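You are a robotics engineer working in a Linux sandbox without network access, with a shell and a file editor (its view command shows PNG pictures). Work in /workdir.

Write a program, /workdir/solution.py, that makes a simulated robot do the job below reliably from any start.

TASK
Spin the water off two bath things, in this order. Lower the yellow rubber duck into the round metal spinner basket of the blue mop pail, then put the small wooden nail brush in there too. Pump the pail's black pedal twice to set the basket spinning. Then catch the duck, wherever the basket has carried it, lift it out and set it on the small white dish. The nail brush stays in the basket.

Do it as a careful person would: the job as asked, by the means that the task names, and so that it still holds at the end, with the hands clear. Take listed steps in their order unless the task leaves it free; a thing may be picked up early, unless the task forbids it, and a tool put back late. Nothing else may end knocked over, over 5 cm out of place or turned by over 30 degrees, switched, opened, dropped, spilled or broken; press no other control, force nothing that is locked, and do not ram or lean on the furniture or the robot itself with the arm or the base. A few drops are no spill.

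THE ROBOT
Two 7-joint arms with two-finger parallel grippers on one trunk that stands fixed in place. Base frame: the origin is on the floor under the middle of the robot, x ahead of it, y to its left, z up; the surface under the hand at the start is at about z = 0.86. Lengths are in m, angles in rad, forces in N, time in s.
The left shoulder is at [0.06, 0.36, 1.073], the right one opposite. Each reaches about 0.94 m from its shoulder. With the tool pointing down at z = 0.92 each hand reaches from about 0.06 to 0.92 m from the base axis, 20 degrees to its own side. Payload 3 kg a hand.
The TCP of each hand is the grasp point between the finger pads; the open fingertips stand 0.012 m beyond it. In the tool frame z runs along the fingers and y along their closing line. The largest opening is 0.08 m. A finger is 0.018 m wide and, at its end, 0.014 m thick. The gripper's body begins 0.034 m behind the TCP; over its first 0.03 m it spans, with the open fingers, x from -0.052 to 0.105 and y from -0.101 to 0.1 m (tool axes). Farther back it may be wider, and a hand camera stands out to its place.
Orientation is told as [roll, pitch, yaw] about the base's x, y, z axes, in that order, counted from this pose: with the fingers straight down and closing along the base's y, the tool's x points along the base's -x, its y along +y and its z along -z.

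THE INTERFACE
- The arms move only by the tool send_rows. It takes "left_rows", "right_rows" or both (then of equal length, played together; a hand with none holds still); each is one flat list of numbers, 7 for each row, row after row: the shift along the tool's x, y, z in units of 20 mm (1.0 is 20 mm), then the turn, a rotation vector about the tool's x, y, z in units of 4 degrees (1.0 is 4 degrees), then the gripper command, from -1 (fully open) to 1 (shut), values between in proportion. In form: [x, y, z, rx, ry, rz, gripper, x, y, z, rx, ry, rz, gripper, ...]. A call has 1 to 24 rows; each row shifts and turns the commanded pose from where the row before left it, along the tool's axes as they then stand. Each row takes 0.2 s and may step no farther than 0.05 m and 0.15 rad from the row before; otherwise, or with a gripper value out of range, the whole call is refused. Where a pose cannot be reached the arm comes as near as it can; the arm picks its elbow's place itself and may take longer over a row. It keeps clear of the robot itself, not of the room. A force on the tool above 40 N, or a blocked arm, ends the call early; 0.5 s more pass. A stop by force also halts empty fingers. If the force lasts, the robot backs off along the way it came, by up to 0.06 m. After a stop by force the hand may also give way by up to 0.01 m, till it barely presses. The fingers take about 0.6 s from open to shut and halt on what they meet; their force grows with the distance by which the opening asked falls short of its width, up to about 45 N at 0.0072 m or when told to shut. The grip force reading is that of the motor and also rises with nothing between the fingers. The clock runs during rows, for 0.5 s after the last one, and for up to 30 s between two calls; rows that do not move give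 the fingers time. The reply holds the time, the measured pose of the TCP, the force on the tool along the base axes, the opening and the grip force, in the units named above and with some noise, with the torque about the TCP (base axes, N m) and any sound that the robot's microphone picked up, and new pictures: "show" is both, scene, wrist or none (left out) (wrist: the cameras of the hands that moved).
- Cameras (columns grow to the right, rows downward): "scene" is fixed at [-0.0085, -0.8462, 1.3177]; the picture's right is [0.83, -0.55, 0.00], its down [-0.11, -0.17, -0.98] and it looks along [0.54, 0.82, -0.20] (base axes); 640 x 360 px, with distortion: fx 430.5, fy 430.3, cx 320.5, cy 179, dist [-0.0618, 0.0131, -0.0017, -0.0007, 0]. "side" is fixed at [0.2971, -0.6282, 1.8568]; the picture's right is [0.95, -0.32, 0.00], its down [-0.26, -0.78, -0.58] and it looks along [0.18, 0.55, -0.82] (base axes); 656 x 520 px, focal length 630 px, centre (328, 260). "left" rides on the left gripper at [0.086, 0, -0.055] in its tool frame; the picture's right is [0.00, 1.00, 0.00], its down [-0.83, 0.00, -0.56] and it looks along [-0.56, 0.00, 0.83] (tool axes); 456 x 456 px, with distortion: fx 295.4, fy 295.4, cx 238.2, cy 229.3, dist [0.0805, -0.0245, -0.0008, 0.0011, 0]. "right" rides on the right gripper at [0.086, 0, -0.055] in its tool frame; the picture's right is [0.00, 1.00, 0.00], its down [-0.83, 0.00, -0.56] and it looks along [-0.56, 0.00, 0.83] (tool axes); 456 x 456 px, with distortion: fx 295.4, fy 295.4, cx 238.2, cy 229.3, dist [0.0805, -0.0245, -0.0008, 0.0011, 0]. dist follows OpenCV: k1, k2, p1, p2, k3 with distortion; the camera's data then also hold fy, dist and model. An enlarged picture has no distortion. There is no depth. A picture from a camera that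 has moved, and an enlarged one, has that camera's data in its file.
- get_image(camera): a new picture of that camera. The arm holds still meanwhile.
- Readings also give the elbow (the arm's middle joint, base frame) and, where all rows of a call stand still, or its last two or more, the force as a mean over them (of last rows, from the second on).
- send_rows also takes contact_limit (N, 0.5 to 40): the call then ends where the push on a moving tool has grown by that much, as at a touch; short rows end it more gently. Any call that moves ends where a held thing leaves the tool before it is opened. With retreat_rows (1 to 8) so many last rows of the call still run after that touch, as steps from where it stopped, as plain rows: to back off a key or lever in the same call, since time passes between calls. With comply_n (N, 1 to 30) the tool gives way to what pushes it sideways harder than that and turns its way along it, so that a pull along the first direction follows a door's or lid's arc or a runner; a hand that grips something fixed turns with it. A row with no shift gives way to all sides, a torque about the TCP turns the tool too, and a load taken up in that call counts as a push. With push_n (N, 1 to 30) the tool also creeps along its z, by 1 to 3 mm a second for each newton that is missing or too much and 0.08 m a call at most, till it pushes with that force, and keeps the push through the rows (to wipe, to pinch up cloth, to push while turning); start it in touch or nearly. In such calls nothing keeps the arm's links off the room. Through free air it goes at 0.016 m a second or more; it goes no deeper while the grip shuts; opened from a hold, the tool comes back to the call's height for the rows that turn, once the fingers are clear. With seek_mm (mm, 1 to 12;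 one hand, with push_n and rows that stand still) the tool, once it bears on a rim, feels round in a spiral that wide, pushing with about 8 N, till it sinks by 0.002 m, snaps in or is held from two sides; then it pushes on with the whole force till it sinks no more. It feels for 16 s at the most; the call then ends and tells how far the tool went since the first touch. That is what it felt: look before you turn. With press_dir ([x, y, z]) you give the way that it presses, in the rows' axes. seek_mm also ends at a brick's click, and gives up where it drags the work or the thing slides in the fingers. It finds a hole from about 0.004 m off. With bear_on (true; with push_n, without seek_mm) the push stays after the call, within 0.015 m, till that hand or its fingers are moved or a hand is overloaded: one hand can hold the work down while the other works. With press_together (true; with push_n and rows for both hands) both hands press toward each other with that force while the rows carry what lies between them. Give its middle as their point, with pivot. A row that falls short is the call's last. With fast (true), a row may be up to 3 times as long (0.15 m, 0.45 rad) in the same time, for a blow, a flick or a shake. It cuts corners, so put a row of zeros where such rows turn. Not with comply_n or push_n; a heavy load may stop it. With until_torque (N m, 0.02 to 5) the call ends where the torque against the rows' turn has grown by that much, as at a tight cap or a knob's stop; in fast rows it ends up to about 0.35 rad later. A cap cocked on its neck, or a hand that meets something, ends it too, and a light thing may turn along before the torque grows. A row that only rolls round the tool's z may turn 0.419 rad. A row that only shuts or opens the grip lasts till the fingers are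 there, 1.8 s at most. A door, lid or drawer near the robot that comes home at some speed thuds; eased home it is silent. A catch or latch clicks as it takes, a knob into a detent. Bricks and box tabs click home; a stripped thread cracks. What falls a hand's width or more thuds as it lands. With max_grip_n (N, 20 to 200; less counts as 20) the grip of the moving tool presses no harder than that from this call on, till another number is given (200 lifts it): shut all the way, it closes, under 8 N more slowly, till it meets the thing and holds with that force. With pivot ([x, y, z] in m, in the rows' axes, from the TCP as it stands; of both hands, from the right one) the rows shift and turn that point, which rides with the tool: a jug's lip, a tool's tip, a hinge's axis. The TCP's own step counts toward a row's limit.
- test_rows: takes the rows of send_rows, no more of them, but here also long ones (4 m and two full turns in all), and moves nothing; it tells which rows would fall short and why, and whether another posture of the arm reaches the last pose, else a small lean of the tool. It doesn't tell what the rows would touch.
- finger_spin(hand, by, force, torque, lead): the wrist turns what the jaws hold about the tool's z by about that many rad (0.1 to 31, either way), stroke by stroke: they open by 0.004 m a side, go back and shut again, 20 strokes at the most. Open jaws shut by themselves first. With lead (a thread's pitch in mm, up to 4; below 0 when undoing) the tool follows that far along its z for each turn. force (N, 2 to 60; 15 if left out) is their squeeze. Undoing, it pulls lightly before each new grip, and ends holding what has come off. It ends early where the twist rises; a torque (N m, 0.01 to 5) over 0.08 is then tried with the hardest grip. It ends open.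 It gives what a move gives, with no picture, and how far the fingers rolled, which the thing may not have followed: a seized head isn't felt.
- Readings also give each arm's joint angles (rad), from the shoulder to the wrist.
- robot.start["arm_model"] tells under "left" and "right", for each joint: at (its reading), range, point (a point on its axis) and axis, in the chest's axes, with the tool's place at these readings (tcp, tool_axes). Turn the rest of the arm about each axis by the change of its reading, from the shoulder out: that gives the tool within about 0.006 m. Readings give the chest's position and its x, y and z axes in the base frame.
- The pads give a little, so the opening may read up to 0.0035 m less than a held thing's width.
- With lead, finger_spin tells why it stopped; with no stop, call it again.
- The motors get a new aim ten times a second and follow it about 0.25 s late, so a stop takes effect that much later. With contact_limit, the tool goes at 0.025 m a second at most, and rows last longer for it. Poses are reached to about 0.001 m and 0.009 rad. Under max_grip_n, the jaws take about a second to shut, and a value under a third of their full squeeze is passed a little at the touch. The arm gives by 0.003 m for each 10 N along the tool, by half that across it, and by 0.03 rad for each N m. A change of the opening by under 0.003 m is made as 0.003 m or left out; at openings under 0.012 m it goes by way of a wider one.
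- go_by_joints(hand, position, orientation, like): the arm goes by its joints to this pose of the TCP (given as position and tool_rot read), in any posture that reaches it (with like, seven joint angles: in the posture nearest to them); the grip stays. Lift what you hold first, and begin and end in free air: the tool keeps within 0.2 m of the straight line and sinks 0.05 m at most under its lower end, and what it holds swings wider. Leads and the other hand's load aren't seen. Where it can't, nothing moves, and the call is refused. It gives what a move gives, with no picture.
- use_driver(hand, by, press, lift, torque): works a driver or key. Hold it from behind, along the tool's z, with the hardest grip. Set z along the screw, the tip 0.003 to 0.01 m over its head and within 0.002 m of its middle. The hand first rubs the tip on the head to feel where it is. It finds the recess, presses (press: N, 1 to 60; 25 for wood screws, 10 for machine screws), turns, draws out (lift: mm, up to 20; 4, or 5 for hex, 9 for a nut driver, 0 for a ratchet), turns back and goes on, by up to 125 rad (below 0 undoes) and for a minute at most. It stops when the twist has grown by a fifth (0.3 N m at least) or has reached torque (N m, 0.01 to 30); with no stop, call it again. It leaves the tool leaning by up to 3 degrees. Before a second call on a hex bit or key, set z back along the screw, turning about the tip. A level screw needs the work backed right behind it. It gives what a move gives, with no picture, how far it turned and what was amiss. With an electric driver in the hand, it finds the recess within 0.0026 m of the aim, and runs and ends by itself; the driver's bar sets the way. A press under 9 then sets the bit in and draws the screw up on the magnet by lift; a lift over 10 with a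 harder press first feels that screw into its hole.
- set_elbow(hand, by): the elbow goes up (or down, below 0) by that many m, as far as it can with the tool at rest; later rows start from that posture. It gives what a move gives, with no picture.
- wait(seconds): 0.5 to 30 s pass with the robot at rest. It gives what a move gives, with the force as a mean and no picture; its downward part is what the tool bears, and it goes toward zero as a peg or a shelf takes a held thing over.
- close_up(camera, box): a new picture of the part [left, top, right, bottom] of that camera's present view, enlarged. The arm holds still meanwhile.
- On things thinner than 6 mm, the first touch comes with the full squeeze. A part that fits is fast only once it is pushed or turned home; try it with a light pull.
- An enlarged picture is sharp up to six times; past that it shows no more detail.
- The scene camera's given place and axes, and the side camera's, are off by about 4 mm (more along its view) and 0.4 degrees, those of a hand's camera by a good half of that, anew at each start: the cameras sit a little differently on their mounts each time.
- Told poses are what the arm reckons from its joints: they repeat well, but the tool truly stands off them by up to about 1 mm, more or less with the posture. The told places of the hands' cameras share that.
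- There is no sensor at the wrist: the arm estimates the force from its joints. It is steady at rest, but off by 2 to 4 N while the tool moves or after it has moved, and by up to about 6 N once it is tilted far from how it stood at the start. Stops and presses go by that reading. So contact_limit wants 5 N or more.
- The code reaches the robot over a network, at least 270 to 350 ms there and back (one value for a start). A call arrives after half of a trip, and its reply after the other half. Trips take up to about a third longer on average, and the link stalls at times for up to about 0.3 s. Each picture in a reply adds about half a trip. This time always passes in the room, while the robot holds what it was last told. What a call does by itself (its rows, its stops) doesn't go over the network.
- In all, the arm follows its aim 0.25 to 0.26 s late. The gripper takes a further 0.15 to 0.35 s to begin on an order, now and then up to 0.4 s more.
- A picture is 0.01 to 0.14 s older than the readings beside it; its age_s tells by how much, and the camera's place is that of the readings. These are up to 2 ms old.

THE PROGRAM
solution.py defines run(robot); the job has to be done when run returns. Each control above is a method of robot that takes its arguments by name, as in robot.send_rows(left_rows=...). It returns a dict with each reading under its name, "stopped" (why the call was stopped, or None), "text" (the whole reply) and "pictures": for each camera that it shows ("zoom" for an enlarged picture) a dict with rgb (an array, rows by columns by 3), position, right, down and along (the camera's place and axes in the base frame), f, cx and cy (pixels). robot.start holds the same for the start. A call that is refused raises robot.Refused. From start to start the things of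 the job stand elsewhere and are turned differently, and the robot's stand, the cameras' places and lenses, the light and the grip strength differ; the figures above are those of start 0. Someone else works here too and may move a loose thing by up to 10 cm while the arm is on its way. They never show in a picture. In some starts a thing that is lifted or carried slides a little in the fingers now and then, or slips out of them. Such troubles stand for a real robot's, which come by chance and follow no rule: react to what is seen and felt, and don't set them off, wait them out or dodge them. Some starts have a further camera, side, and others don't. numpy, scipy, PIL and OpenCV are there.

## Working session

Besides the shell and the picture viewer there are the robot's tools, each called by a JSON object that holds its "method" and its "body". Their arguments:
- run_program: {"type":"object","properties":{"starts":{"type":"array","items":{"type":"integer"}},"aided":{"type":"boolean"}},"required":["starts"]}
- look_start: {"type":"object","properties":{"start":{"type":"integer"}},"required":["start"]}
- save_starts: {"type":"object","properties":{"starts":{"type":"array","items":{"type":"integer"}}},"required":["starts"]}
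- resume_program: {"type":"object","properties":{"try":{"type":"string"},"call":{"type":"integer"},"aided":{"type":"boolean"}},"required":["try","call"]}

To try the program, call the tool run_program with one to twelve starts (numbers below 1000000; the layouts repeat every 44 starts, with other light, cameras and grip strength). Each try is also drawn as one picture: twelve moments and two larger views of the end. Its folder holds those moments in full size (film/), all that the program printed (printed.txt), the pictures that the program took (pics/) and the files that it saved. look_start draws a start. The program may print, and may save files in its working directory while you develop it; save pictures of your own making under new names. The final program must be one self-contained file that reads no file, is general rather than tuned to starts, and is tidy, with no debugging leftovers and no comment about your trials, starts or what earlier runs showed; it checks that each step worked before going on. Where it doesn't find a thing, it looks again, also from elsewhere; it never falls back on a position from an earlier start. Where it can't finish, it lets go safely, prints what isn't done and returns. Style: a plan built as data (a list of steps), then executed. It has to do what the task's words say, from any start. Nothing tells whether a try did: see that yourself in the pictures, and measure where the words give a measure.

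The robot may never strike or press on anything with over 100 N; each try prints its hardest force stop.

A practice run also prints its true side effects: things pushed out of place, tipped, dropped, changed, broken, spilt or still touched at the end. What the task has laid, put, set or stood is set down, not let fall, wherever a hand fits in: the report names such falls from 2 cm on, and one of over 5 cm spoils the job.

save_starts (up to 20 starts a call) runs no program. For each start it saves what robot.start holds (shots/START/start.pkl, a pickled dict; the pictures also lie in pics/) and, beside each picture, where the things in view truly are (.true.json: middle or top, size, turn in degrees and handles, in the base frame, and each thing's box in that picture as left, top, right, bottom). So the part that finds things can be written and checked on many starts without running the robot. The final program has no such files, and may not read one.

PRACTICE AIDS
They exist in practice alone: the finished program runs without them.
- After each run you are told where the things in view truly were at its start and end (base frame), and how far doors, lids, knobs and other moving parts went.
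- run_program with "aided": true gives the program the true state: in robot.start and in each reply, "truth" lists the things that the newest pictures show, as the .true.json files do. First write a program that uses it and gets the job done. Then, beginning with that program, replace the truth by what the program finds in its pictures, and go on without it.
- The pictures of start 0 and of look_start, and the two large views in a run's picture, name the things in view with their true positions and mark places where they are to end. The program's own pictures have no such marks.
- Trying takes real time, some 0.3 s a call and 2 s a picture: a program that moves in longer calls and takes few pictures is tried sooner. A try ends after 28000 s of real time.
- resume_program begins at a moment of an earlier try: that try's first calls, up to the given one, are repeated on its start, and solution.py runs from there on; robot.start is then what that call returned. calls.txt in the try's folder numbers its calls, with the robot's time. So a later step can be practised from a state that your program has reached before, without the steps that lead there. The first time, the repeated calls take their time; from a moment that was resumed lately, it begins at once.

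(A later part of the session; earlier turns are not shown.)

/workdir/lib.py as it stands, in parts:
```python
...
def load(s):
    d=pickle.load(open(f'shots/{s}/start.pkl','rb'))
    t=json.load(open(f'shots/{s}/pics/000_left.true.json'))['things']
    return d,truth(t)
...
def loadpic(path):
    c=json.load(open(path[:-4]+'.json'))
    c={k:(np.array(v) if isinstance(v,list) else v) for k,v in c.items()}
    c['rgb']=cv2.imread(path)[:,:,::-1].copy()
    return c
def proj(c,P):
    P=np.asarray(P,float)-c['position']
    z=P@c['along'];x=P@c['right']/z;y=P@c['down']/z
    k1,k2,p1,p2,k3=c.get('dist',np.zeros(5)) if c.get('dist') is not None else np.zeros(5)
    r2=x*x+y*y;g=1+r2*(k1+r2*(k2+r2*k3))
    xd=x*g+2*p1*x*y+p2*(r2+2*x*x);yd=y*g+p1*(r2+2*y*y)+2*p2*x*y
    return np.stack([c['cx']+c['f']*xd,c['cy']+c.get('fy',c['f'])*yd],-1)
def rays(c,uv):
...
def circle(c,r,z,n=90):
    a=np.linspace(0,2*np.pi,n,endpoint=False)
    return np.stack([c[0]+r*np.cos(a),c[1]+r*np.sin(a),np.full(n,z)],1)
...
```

View /workdir/view/a.png

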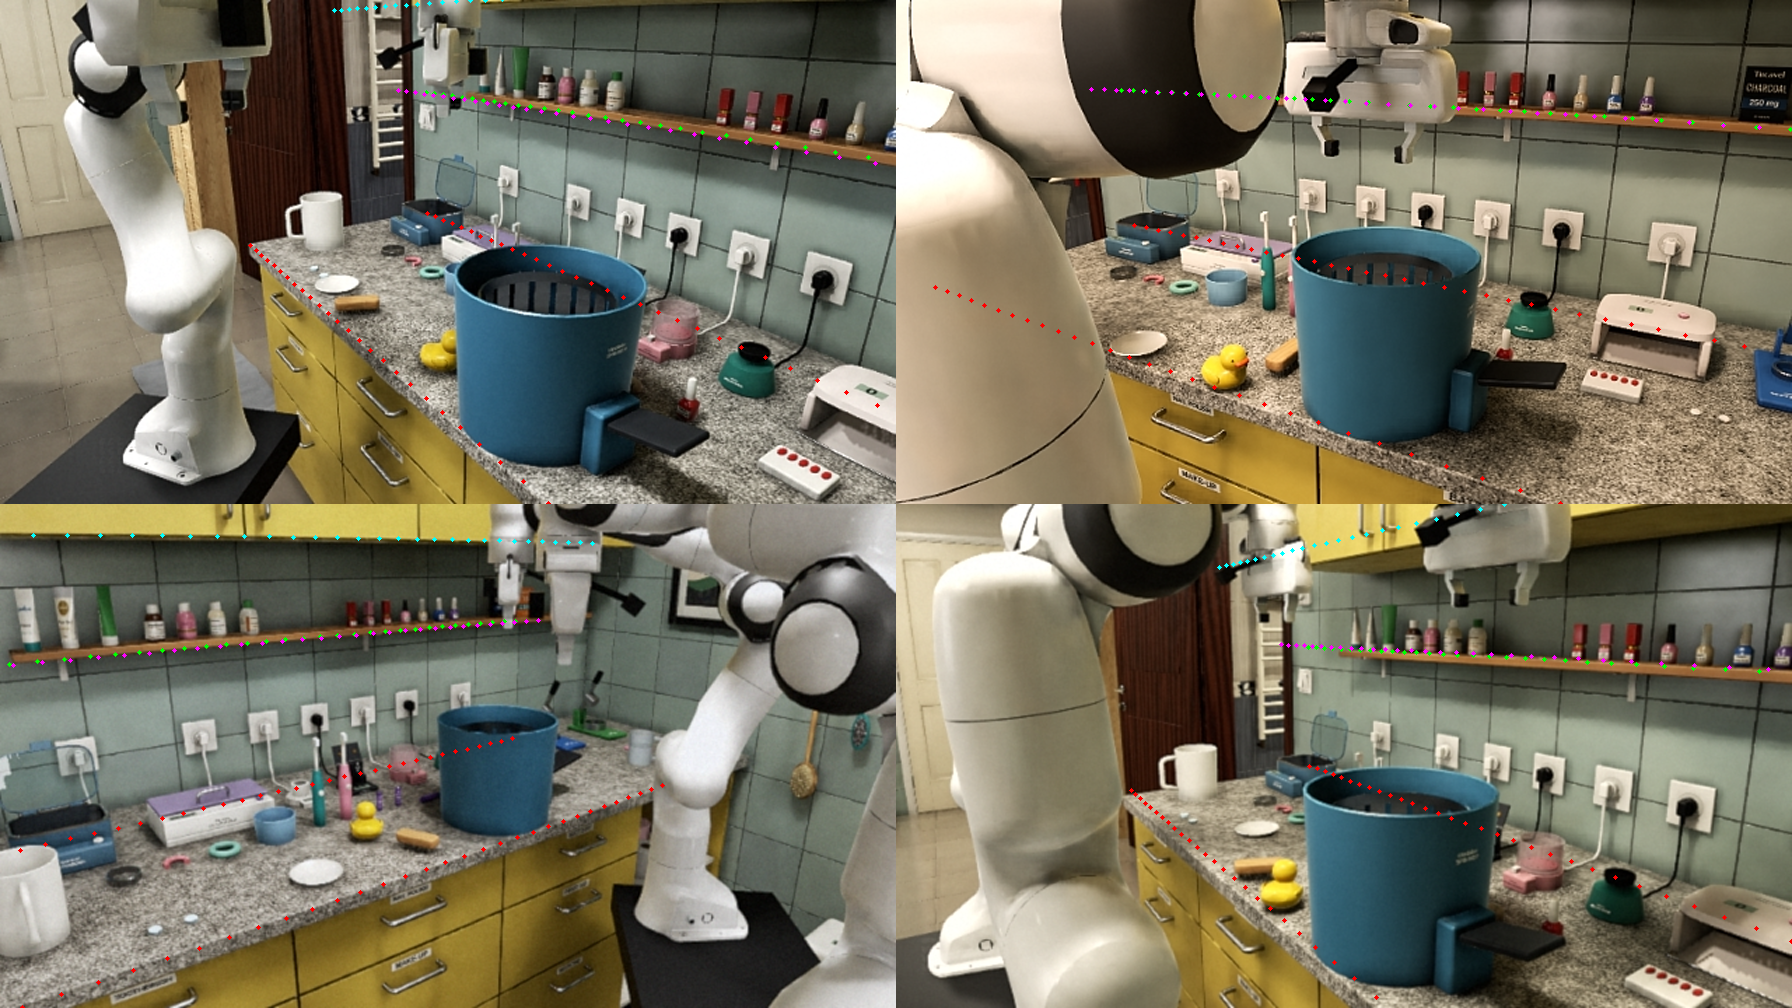

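```bash
cd /workdir; cat > t8.py <<'E'
from lib import *
import os
S={k:{'wrist':[],'fixed':[]} for k in ['granite','duck','brush','dish','pail','pedal','cab','pink','teal','floor']}
hs=set()
for s in sorted(int(x) for x in os.listdir('shots')):
    d,t=load(s);b=np.array(t['basket']['top']);ax=np.array(t['pedal']['axis']);lat=np.cross([0,0,1],ax);o=b*[1,1,0];Z=np.array([0,0,1.])
    hs.add(t['duck']['foot_top_z'][0])
    for name,c in d['pictures'].items():
        im=cv2.blur(c['rgb'].astype(np.float32),(3,3));h,w=im.shape[:2]
        tr=json.load(open(f'shots/{s}/pics/000_{name}.true.json'))['things'];vis={x['name'] for x in tr if 'box' in x}
        def smp(P):
            P=np.atleast_2d(P);u=proj(c,P).round().astype(int);ok=(u[:,0]>2)&(u[:,0]<w-3)&(u[:,1]>2)&(u[:,1]<h-3)&((P-c['position'])@c['along']>0.1)
            return np.median(im[u[ok,1],u[ok,0]],0) if ok.mean()>0.3 else None
        # gray reference: median chromaticity of textured, weakly coloured pixels
        g=im.mean(2);G=c['rgb'].astype(np.float32).mean(2)
        big=cv2.blur(im,(9,9));sat=1-big.min(2)/(big.max(2)+1)
        tex=cv2.medianBlur(np.clip(abs(G-cv2.blur(G,(7,7)))/(cv2.blur(G,(7,7))+8)*500,0,255).astype(np.uint8),11)
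        m=(sat<0.45)&(big.mean(2)>40);m&=tex>=np.percentile(tex[m],70)
        ref=np.median(big[m],0)
        k='wrist' if name in('left','right') else 'fixed'
        def add(n,P):
            v=smp(P)
            if v is not None:S[n][k].append(np.r_[v/ref,s])
        S['granite'][k].append(np.r_[ref/ref[1]*[1,0,1]+[0,ref[1],0],s])
        if 'rubber duck' in vis:add('duck',np.array(t['duck']['centre'])+np.random.randn(20,3)*0.006)
        if 'nail brush' in vis:add('brush',np.array(t['brush']['centre'])+Z*0.012+np.random.randn(20,3)*0.003)
        if 'tablet dish' in vis:add('dish',circle(t['dish']['centre'],0.03,0.868,20))
        if 'mop pail pedal' in vis:add('pedal',np.array(t['pedal']['centre'])+Z*0.005+np.random.randn(20,3)*[.008,.008,.001])
        add('pail',circle(b,0.133,1.09,40))
        if k=='wrist':
            add('cab',o-ax*0.125+Z*0.7+np.linspace(-.1,.7,20)[:,None]*lat) if (c['position']-o)@ax<-0.2 else 0
            if name=='left':
                add('pink',o+ax*0.195+lat*0.30+Z*np.linspace(0.89,0.97,9)[:,None]);add('teal',o+ax*0.195+lat*0.37+Z*np.linspace(0.89,0.97,9)[:,None])
print(hs)
np.set_printoptions(precision=2,suppress=True,linewidth=200)
q=[2,10,50,90,98]
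for n in S:
    for k in S[n]:
        v=np.array(S[n][k])
        if len(v)==0:continue
        if n=='granite':print(n,k,'r/g',np.percentile(v[:,0],q),'g',np.percentile(v[:,1],q),'b/g',np.percentile(v[:,2],q));continue
        hsv=cv2.cvtColor(v[None,:,:3].astype(np.float32),cv2.COLOR_RGB2HSV)[0]
        print(n,k,len(v),'H',np.percentile(hsv[:,0],q).round(),'S',np.percentile(hsv[:,1],q),'V',np.percentile(hsv[:,2],q))
E
python3 t8.py
```

```text
{0.86}
granite wrist r/g [0.97 0.98 1.03 1.08 1.09] g [ 88.36  96.16 113.34 132.6  149.26] b/g [0.84 0.86 0.89 0.94 0.97]
granite fixed r/g [0.97 1.   1.04 1.09 1.12] g [ 75.5   90.59 108.17 120.71 129.59] b/g [0.83 0.85 0.89 0.94 0.97]
duck wrist 76 H [ 46.  49.  53.  58. 202.] S [0.5  0.66 0.79 0.85 0.9 ] V [0.54 1.43 1.88 2.15 2.26]
duck fixed 98 H [ 41.  45.  51.  97. 207.] S [0.34 0.63 0.78 0.89 0.93] V [0.12 1.02 1.74 2.12 2.41]
brush wrist 63 H [ 30.  31.  38.  43. 167.] S [0.22 0.3  0.4  0.58 0.62] V [1.13 1.33 1.75 1.98 2.08]
brush fixed 99 H [ 30.  31.  36.  42. 206.] S [0.22 0.32 0.43 0.58 0.77] V [0.49 1.29 1.82 2.17 2.25]
dish wrist 51 H [ 27. 207. 224. 243. 306.] S [0.01 0.02 0.07 0.11 0.12] V [1.18 1.36 1.86 2.06 2.29]
dish fixed 100 H [ 35.  48. 222. 237. 277.] S [0.01 0.02 0.06 0.11 0.13] V [1.04 1.35 1.96 2.31 2.42]
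pail wrist 75 H [195. 203. 206. 208. 209.] S [0.54 0.57 0.65 0.7  0.72] V [0.43 0.58 1.01 1.43 1.62]
pail fixed 100 H [190. 200. 205. 208. 210.] S [0.36 0.57 0.64 0.72 0.78] V [0.45 0.57 0.85 1.15 1.25]
pedal wrist 49 H [ 33.  41. 210. 232. 264.] S [0.02 0.04 0.16 0.47 0.78] V [0.07 0.14 0.3  0.46 0.66]
pedal fixed 74 H [ 31.  75. 216. 224. 228.] S [0.06 0.08 0.17 0.46 0.78] V [0.04 0.09 0.34 0.71 1.08]
cab wrist 54 H [43. 45. 46. 48. 50.] S [0.54 0.55 0.59 0.63 0.65] V [1.02 1.1  1.22 1.37 1.47]
pink wrist 48 H [307. 314. 323. 330. 332.] S [0.2  0.23 0.28 0.32 0.33] V [1.44 1.48 1.74 1.91 2.17]
teal wrist 47 H [173. 185. 187. 188. 189.] S [0.6  0.68 0.71 0.74 0.76] V [0.77 0.87 1.22 1.38 1.45]
```

```bash
cd /workdir; cat > t9.py <<'E'
from lib import *
def unit(v):return v/np.linalg.norm(v)
ims=[]
for s,cam,hand in [(0,'side','right'),(17,'side','left'),(16,'scene','left'),(6,'side','left')]:
    d,t=load(s);c=d['pictures'][cam];im=c['rgb'][:,:,::-1].copy()
    for hand in('left','right'):
        m=d['arm_model'][hand];pt=np.array(m['point'])+d['chest position'];ax=np.array(m['axis']);W=pt[5];E=pt[3]
        f=ax[4]*np.sign(ax[4]@(W-E));side=ax[5]*(1 if hand=='right' else -1);tcp=np.array(m['tcp'])+d['chest position'];z=np.array(m['tool_axes'])[2]
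        A=tcp-z*0.207
        S=[(W,0.058),((W+A)/2,0.052),(W+side*0.07,0.058),(W-f*0.07+side*0.085,0.04),(W-f*0.14+side*0.07,0.045),(W-f*0.2+side*0.02,0.06),(W-f*0.28,0.06),(W-f*0.36,0.06),(E,0.07)]+[(tcp-z*k,0.048) for k in(0.15,0.2,0.25)]
        for p,r in S:
            dz=(p-c['position'])@c['along']
            if dz<0.15:continue
            u=proj(c,p)
            if abs(u).max()<2000:cv2.circle(im,(int(u[0]),int(u[1])),int(c['f']*r/dz),(0,0,255),1)
    ims.append(cv2.resize(im,(int(im.shape[1]*480/im.shape[0]),480)))
a=np.hstack(ims[:2]);b=np.hstack(ims[2:]);w=max(a.shape[1],b.shape[1])
cv2.imwrite('view/a.png',np.vstack([np.pad(x,((0,0),(0,w-x.shape[1]),(0,0))) for x in(a,b)]))
E
python3 t9.py
cat > t10.py <<'E'
from lib import *
from scipy.spatial.transform import Rotation as Rot
from scipy.optimize import least_squares
x=np.load('cal1.npy');cams=[loadpic(f'runs/004_start1/pics/{f}_zoom.png') for f in ['017','019','022']]
R=Rot.from_euler('z',14,degrees=True).as_matrix();T=np.array([0.568,0.301,0.86]);O=[];D=[]
for c in cams:
    A=np.stack([c['right'],c['down'],c['along']],1);U,_,V=np.linalg.svd(A);A=U@V
    c['position']=c['position']+A@x[:3];A=A@Rot.from_rotvec(x[3:6]).as_matrix();c['right'],c['down'],c['along']=A.T
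    hsv=cv2.cvtColor(c['rgb'],cv2.COLOR_RGB2HSV);m=((hsv[...,0]<22)&(hsv[...,1]>110)&(hsv[...,2]>45)).astype(np.uint8)
    m=cv2.morphologyEx(m,cv2.MORPH_OPEN,np.ones((5,5)));cs,_=cv2.findContours(m,cv2.RETR_EXTERNAL,cv2.CHAIN_APPROX_NONE);p=max(cs,key=len)[::3,0]+0.5
    D.append(rays(c,p)@R);O.append(np.tile((c['position']-T)@R*1e3,(len(p),1)))
O=np.vstack(O);D=np.vstack(D)
def res(v):
    t=((np.array([0,0,25.])-O)*D).sum(1)[:,None]+np.linspace(-60,60,241);P=O[:,None]+D[:,None]*t[...,None]
    P=(P-v[:3])@Rot.from_euler('z',v[8],degrees=True).as_matrix();r=np.array([v[6],v[6],v[7]]);q=np.maximum(abs(P)-(v[3:6]-r),1e-3)
    k=np.linalg.norm(q/r,axis=-1);return ((k-1)*k/np.linalg.norm(q/r**2,axis=-1)).min(1)
r=least_squares(res,[0,0,25,47,18,9,8,5,0],loss='soft_l1',f_scale=0.5);print('brush c,half,r,rz,yaw',r.x.round(1),np.median(abs(r.fun)))
E
python3 t10.py
```

```text
brush c,half,r,rz,yaw [-0.2  0.3 23.5 47.4 18.  11.6 12.4  5.1  0.5] 0.16109319956698193
```

View /workdir/view/a.png

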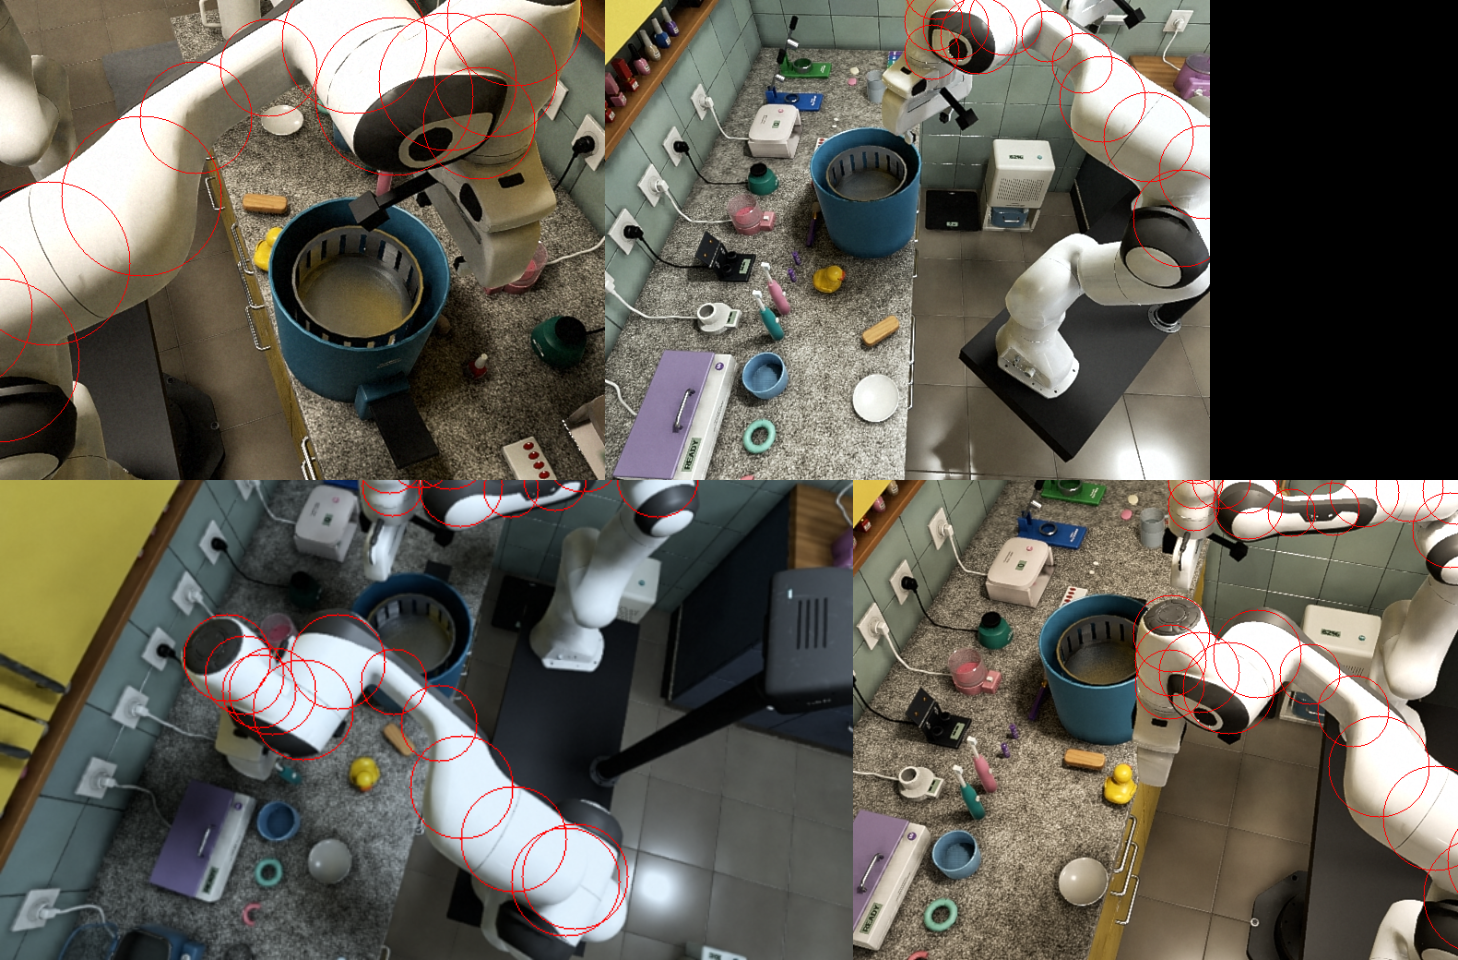

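```bash
cd /workdir && ls && cat lib.py && cat base.txt && cat t8.py && cat t4.py
```

```text
base.txt
cal1.npy
duckviews.pkl
grid.py
lib.py
mont.py
pics
runs
shots
solution.py
start0
t1.py
t10.py
t2.py
t3.py
t4.py
t5.py
t6.py
t7.py
t8.py
t9.py
tab.py
view
import pickle,json,cv2,numpy as np
def load(s):
    d=pickle.load(open(f'shots/{s}/start.pkl','rb'))
    t=json.load(open(f'shots/{s}/pics/000_left.true.json'))['things']
    return d,truth(t)
def truth(t):
    def g(n,k):
        l=[x for x in t if x['name']==n and k in x]
        return l[0] if l else None
    return dict(duck=g('rubber duck','yaw'),brush=g('nail brush','yaw'),dish=g('tablet dish','yaw'),basket=g('mop spinner basket','top'),pedal=g('mop pail pedal','pivot'),spin=g('mop spinner basket','now'))
def loadpic(path):
    c=json.load(open(path[:-4]+'.json'))
    c={k:(np.array(v) if isinstance(v,list) else v) for k,v in c.items()}
    c['rgb']=cv2.imread(path)[:,:,::-1].copy()
    return c
def proj(c,P):
    P=np.asarray(P,float)-c['position']
    z=P@c['along'];x=P@c['right']/z;y=P@c['down']/z
    k1,k2,p1,p2,k3=c.get('dist',np.zeros(5)) if c.get('dist') is not None else np.zeros(5)
    r2=x*x+y*y;g=1+r2*(k1+r2*(k2+r2*k3))
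    xd=x*g+2*p1*x*y+p2*(r2+2*x*x);yd=y*g+p1*(r2+2*y*y)+2*p2*x*y
    return np.stack([c['cx']+c['f']*xd,c['cy']+c.get('fy',c['f'])*yd],-1)
def rays(c,uv):
    uv=np.asarray(uv,float)
    xd=(uv[...,0]-c['cx'])/c['f'];yd=(uv[...,1]-c['cy'])/c.get('fy',c['f'])
    k1,k2,p1,p2,k3=c.get('dist',np.zeros(5)) if c.get('dist') is not None else np.zeros(5)
    x,y=xd,yd
    for _ in range(8):
        r2=x*x+y*y;g=1+r2*(k1+r2*(k2+r2*k3))
        x=(xd-2*p1*x*y-p2*(r2+2*x*x))/g;y=(yd-p1*(r2+2*y*y)-2*p2*x*y)/g
    d=x[...,None]*c['right']+y[...,None]*c['down']+c['along']
    return d/np.linalg.norm(d,axis=-1,keepdims=True)
def circle(c,r,z,n=90):
    a=np.linspace(0,2*np.pi,n,endpoint=False)
    return np.stack([c[0]+r*np.cos(a),c[1]+r*np.sin(a),np.full(n,z)],1)
def crop(c,P,half,k,marks=()):
    u=proj(c,P);x0=int(u[0]-half);y0=int(u[1]-half)
    M=np.array([[k,0,-k*x0+(k-1)/2],[0,k,-k*y0+(k-1)/2]],float)
    im=cv2.warpAffine(c['rgb'][:,:,::-1],M,(int(2*half*k),int(2*half*k)),flags=cv2.INTER_CUBIC)
    for pts,col in marks:
        for q in np.atleast_2d(proj(c,pts)):
            q=M[:,:2]@q+M[:,2]
            cv2.circle(im,(int(round(q[0])),int(round(q[1]))),1,col,-1)
    return im
import numpy as np, cv2, pickle
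from scipy.spatial.transform import Rotation as Rot
DOWN=np.diag([-1.,1.,-1.])
def Rz(a): return Rot.from_euler('z',a).as_matrix()
def tool(yaw,pitch=0.,roll=0.): return Rot.from_euler('xyz',[roll,pitch,yaw]).as_matrix()@DOWN
class H:
    def __init__(s,robot):
        s.r=robot;s.last=robot.start;s.g={'left':-1.,'right':-1.};s.truth=robot.start.get('truth')
    def up(s,rep):
        if 't' in rep:s.last=rep
        for l in rep['text'].split('\n'):
            if not l.startswith(('taken','stops so','t:','left_','right_','chest','left joints allow','right joints allow')):print('  NOTE',l)
        if rep.get('truth'): s.truth=rep['truth']
        return rep
    def T(s,n,k):
        t=s.truth['things'] if isinstance(s.truth,dict) else s.truth
        l=[x for x in t if x['name']==n and k in x]
        return l[0] if l else None
    def pose(s,h):
        return np.array(s.last[h+'_position']),Rot.from_euler('xyz',s.last[h+'_tool_rot']).as_matrix()@DOWN
    def go(s,h,p,R=None,step=0.04,grip=None,still=0,**kw):
        p0,R0=s.pose(h);p=np.array(p,float)
        if R is None:R=R0
        if grip is not None:s.g[h]=grip
        rv=Rot.from_matrix(R0.T@R).as_rotvec()
        n=max(1,int(np.ceil(np.linalg.norm(p-p0)/step)),int(np.ceil(np.linalg.norm(rv)/0.14)))
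        rows=[]
        for i in range(n):
            Ri=R0@Rot.from_rotvec(rv*i/n).as_matrix()
            rows.append(list(Ri.T@(p-p0)/n/0.02)+list(rv/n/np.radians(4))+[s.g[h]])
        rows+=[[0]*6+[s.g[h]]]*still
        for i in range(0,len(rows),24):
            k=dict(kw)
            if i+24<len(rows):k.pop('show',None)
            rep=s.up(s.r.send_rows(**{h+'_rows':[float(x) for r in rows[i:i+24] for x in r]},**k))
            if rep['stopped']:break
        q,Q=s.pose(h)
        print('t%.1f'%rep['t'],h,'to',p.round(4),'err',((q-p)*1e3).round(1),'rot',np.degrees(Rot.from_matrix(Q.T@R).magnitude()).round(2),'F',rep[h+'_contact_force'],'w',rep[h+'_grip_width'],rep[h+'_grip_force'],rep['stopped'] or '')
        return rep
    def grip(s,h,g,n=6,**kw):
        s.g[h]=g
        rep=s.up(s.r.send_rows(**{h+'_rows':([0.]*6+[float(g)])*n},**kw))
        print('t%.1f'%rep['t'],h,'grip',g,'w',rep[h+'_grip_width'],rep[h+'_grip_force'],'F',rep[h+'_contact_force'],rep['stopped'] or '')
        return rep
def project(c,P):
    P=np.asarray(P,float)-c['position']
    z=P@c['along'];x=P@c['right']/z;y=P@c['down']/z
    return np.array([c['cx']+c['f']*x,c['cy']+c['f']*y])
def zoom(h,cam,c,P,half):
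    u=project(c,P)
    H_,W_=c['rgb'].shape[:2]
    box=[int(max(0,u[0]-half)),int(max(0,u[1]-half)),int(min(W_,u[0]+half)),int(min(H_,u[1]+half))]
    return h.r.close_up(camera=cam,box=box)

def st(h):
    for n,k in(('rubber duck','yaw'),('nail brush','yaw'),('mop spinner basket','now'),('mop pail pedal','now')):
        t=h.T(n,k)
        if t:print('  ',n.split()[-1],t['centre'] if k=='yaw' else '',t[k],t.get('tilt',''),t.get('foot_top_z',''),end=';')
    print()
Z=np.array([0,0,1.])
from lib import *
import os
S={k:{'wrist':[],'fixed':[]} for k in ['granite','duck','brush','dish','pail','pedal','cab','pink','teal','floor']}
hs=set()
for s in sorted(int(x) for x in os.listdir('shots')):
    d,t=load(s);b=np.array(t['basket']['top']);ax=np.array(t['pedal']['axis']);lat=np.cross([0,0,1],ax);o=b*[1,1,0];Z=np.array([0,0,1.])
    hs.add(t['duck']['foot_top_z'][0])
    for name,c in d['pictures'].items():
        im=cv2.blur(c['rgb'].astype(np.float32),(3,3));h,w=im.shape[:2]
        tr=json.load(open(f'shots/{s}/pics/000_{name}.true.json'))['things'];vis={x['name'] for x in tr if 'box' in x}
        def smp(P):
            P=np.atleast_2d(P);u=proj(c,P).round().astype(int);ok=(u[:,0]>2)&(u[:,0]<w-3)&(u[:,1]>2)&(u[:,1]<h-3)&((P-c['position'])@c['along']>0.1)
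            return np.median(im[u[ok,1],u[ok,0]],0) if ok.mean()>0.3 else None
        # gray reference: median chromaticity of textured, weakly coloured pixels
        g=im.mean(2);G=c['rgb'].astype(np.float32).mean(2)
        big=cv2.blur(im,(9,9));sat=1-big.min(2)/(big.max(2)+1)
        tex=cv2.medianBlur(np.clip(abs(G-cv2.blur(G,(7,7)))/(cv2.blur(G,(7,7))+8)*500,0,255).astype(np.uint8),11)
        m=(sat<0.45)&(big.mean(2)>40);m&=tex>=np.percentile(tex[m],70)
        ref=np.median(big[m],0)
        k='wrist' if name in('left','right') else 'fixed'
        def add(n,P):
            v=smp(P)
            if v is not None:S[n][k].append(np.r_[v/ref,s])
        S['granite'][k].append(np.r_[ref/ref[1]*[1,0,1]+[0,ref[1],0],s])
        if 'rubber duck' in vis:add('duck',np.array(t['duck']['centre'])+np.random.randn(20,3)*0.006)
        if 'nail brush' in vis:add('brush',np.array(t['brush']['centre'])+Z*0.012+np.random.randn(20,3)*0.003)
        if 'tablet dish' in vis:add('dish',circle(t['dish']['centre'],0.03,0.868,20))
        if 'mop pail pedal' in vis:add('pedal',np.array(t['pedal']['centre'])+Z*0.005+np.random.randn(20,3)*[.008,.008,.001])
        add('pail',circle(b,0.133,1.09,40))
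        if k=='wrist':
            add('cab',o-ax*0.125+Z*0.7+np.linspace(-.1,.7,20)[:,None]*lat) if (c['position']-o)@ax<-0.2 else 0
            if name=='left':
                add('pink',o+ax*0.195+lat*0.30+Z*np.linspace(0.89,0.97,9)[:,None]);add('teal',o+ax*0.195+lat*0.37+Z*np.linspace(0.89,0.97,9)[:,None])
print(hs)
np.set_printoptions(precision=2,suppress=True,linewidth=200)
q=[2,10,50,90,98]
for n in S:
    for k in S[n]:
        v=np.array(S[n][k])
        if len(v)==0:continue
        if n=='granite':print(n,k,'r/g',np.percentile(v[:,0],q),'g',np.percentile(v[:,1],q),'b/g',np.percentile(v[:,2],q));continue
        hsv=cv2.cvtColor(v[None,:,:3].astype(np.float32),cv2.COLOR_RGB2HSV)[0]
        print(n,k,len(v),'H',np.percentile(hsv[:,0],q).round(),'S',np.percentile(hsv[:,1],q),'V',np.percentile(hsv[:,2],q))
from lib import *
import glob,itertools,time
from scipy.spatial.transform import Rotation as Rot
from scipy.optimize import least_squares
fs=sorted(glob.glob('runs/004_start1/pics/*_left.png'))
cams=[loadpic(f) for f in fs]
sift=cv2.SIFT_create(1500)
def axes(c):
    A=np.stack([c['right'],c['down'],c['along']],1);U,_,V=np.linalg.svd(A);return U@V
t0=time.time()
for c in cams:
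    k,d=sift.detectAndCompute(cv2.cvtColor(c['rgb'],cv2.COLOR_RGB2GRAY),None)
    c['uv']=np.array([p.pt for p in k])-0.25;c['des']=d;c['A']=axes(c)
print(time.time()-t0)
def run(off):
    pairs=[]
    for a,b in itertools.combinations(cams,2):
        m=cv2.BFMatcher().knnMatch(a['des'],b['des'],k=2)
        m=np.array([(x.queryIdx,x.trainIdx) for x,y in m if x.distance<0.75*y.distance])
        if len(m)<5:continue
        ra=rays(a,a['uv'][m[:,0]]+off);rb=rays(b,b['uv'][m[:,1]]+off)
        pa=a['position']+ra*((0.86-a['position'][2])/ra[:,2:]);pb=b['position']+rb*((0.86-b['position'][2])/rb[:,2:])
        ok=(np.linalg.norm(pa-pb,axis=1)<0.012)&(ra[:,2]<-0.3)&(rb[:,2]<-0.3)
        if ok.sum()>5:pairs.append((a,b,ra[ok]@a['A'],rb[ok]@b['A']))
    print([len(p[2]) for p in pairs])
    def res(x):
        D=Rot.from_rotvec(x[3:6]).as_matrix();out=[]
        for a,b,ra,rb in pairs:
            P=[]
            for c,r in((a,ra),(b,rb)):
                o=c['position']+c['A']@x[:3];d=r@(c['A']@D).T
                P.append(o+d*((x[6]-o[2])/d[:,2:]))
            out.append((P[0]-P[1])[:,:2].ravel())
        return np.concatenate(out)*1e3
    x0=np.r_[np.zeros(6),0.86]
    r=least_squares(res,x0,loss='cauchy',f_scale=0.5,x_scale=1e-3)
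    print(off,np.median(abs(res(x0))),np.median(abs(r.fun)),(r.x[:3]*1e3).round(2),np.degrees(r.x[3:6]).round(3),r.x[6].round(4))
    return r.x
run(0.0);x=run(0.5);np.save('cal1.npy',x)
```

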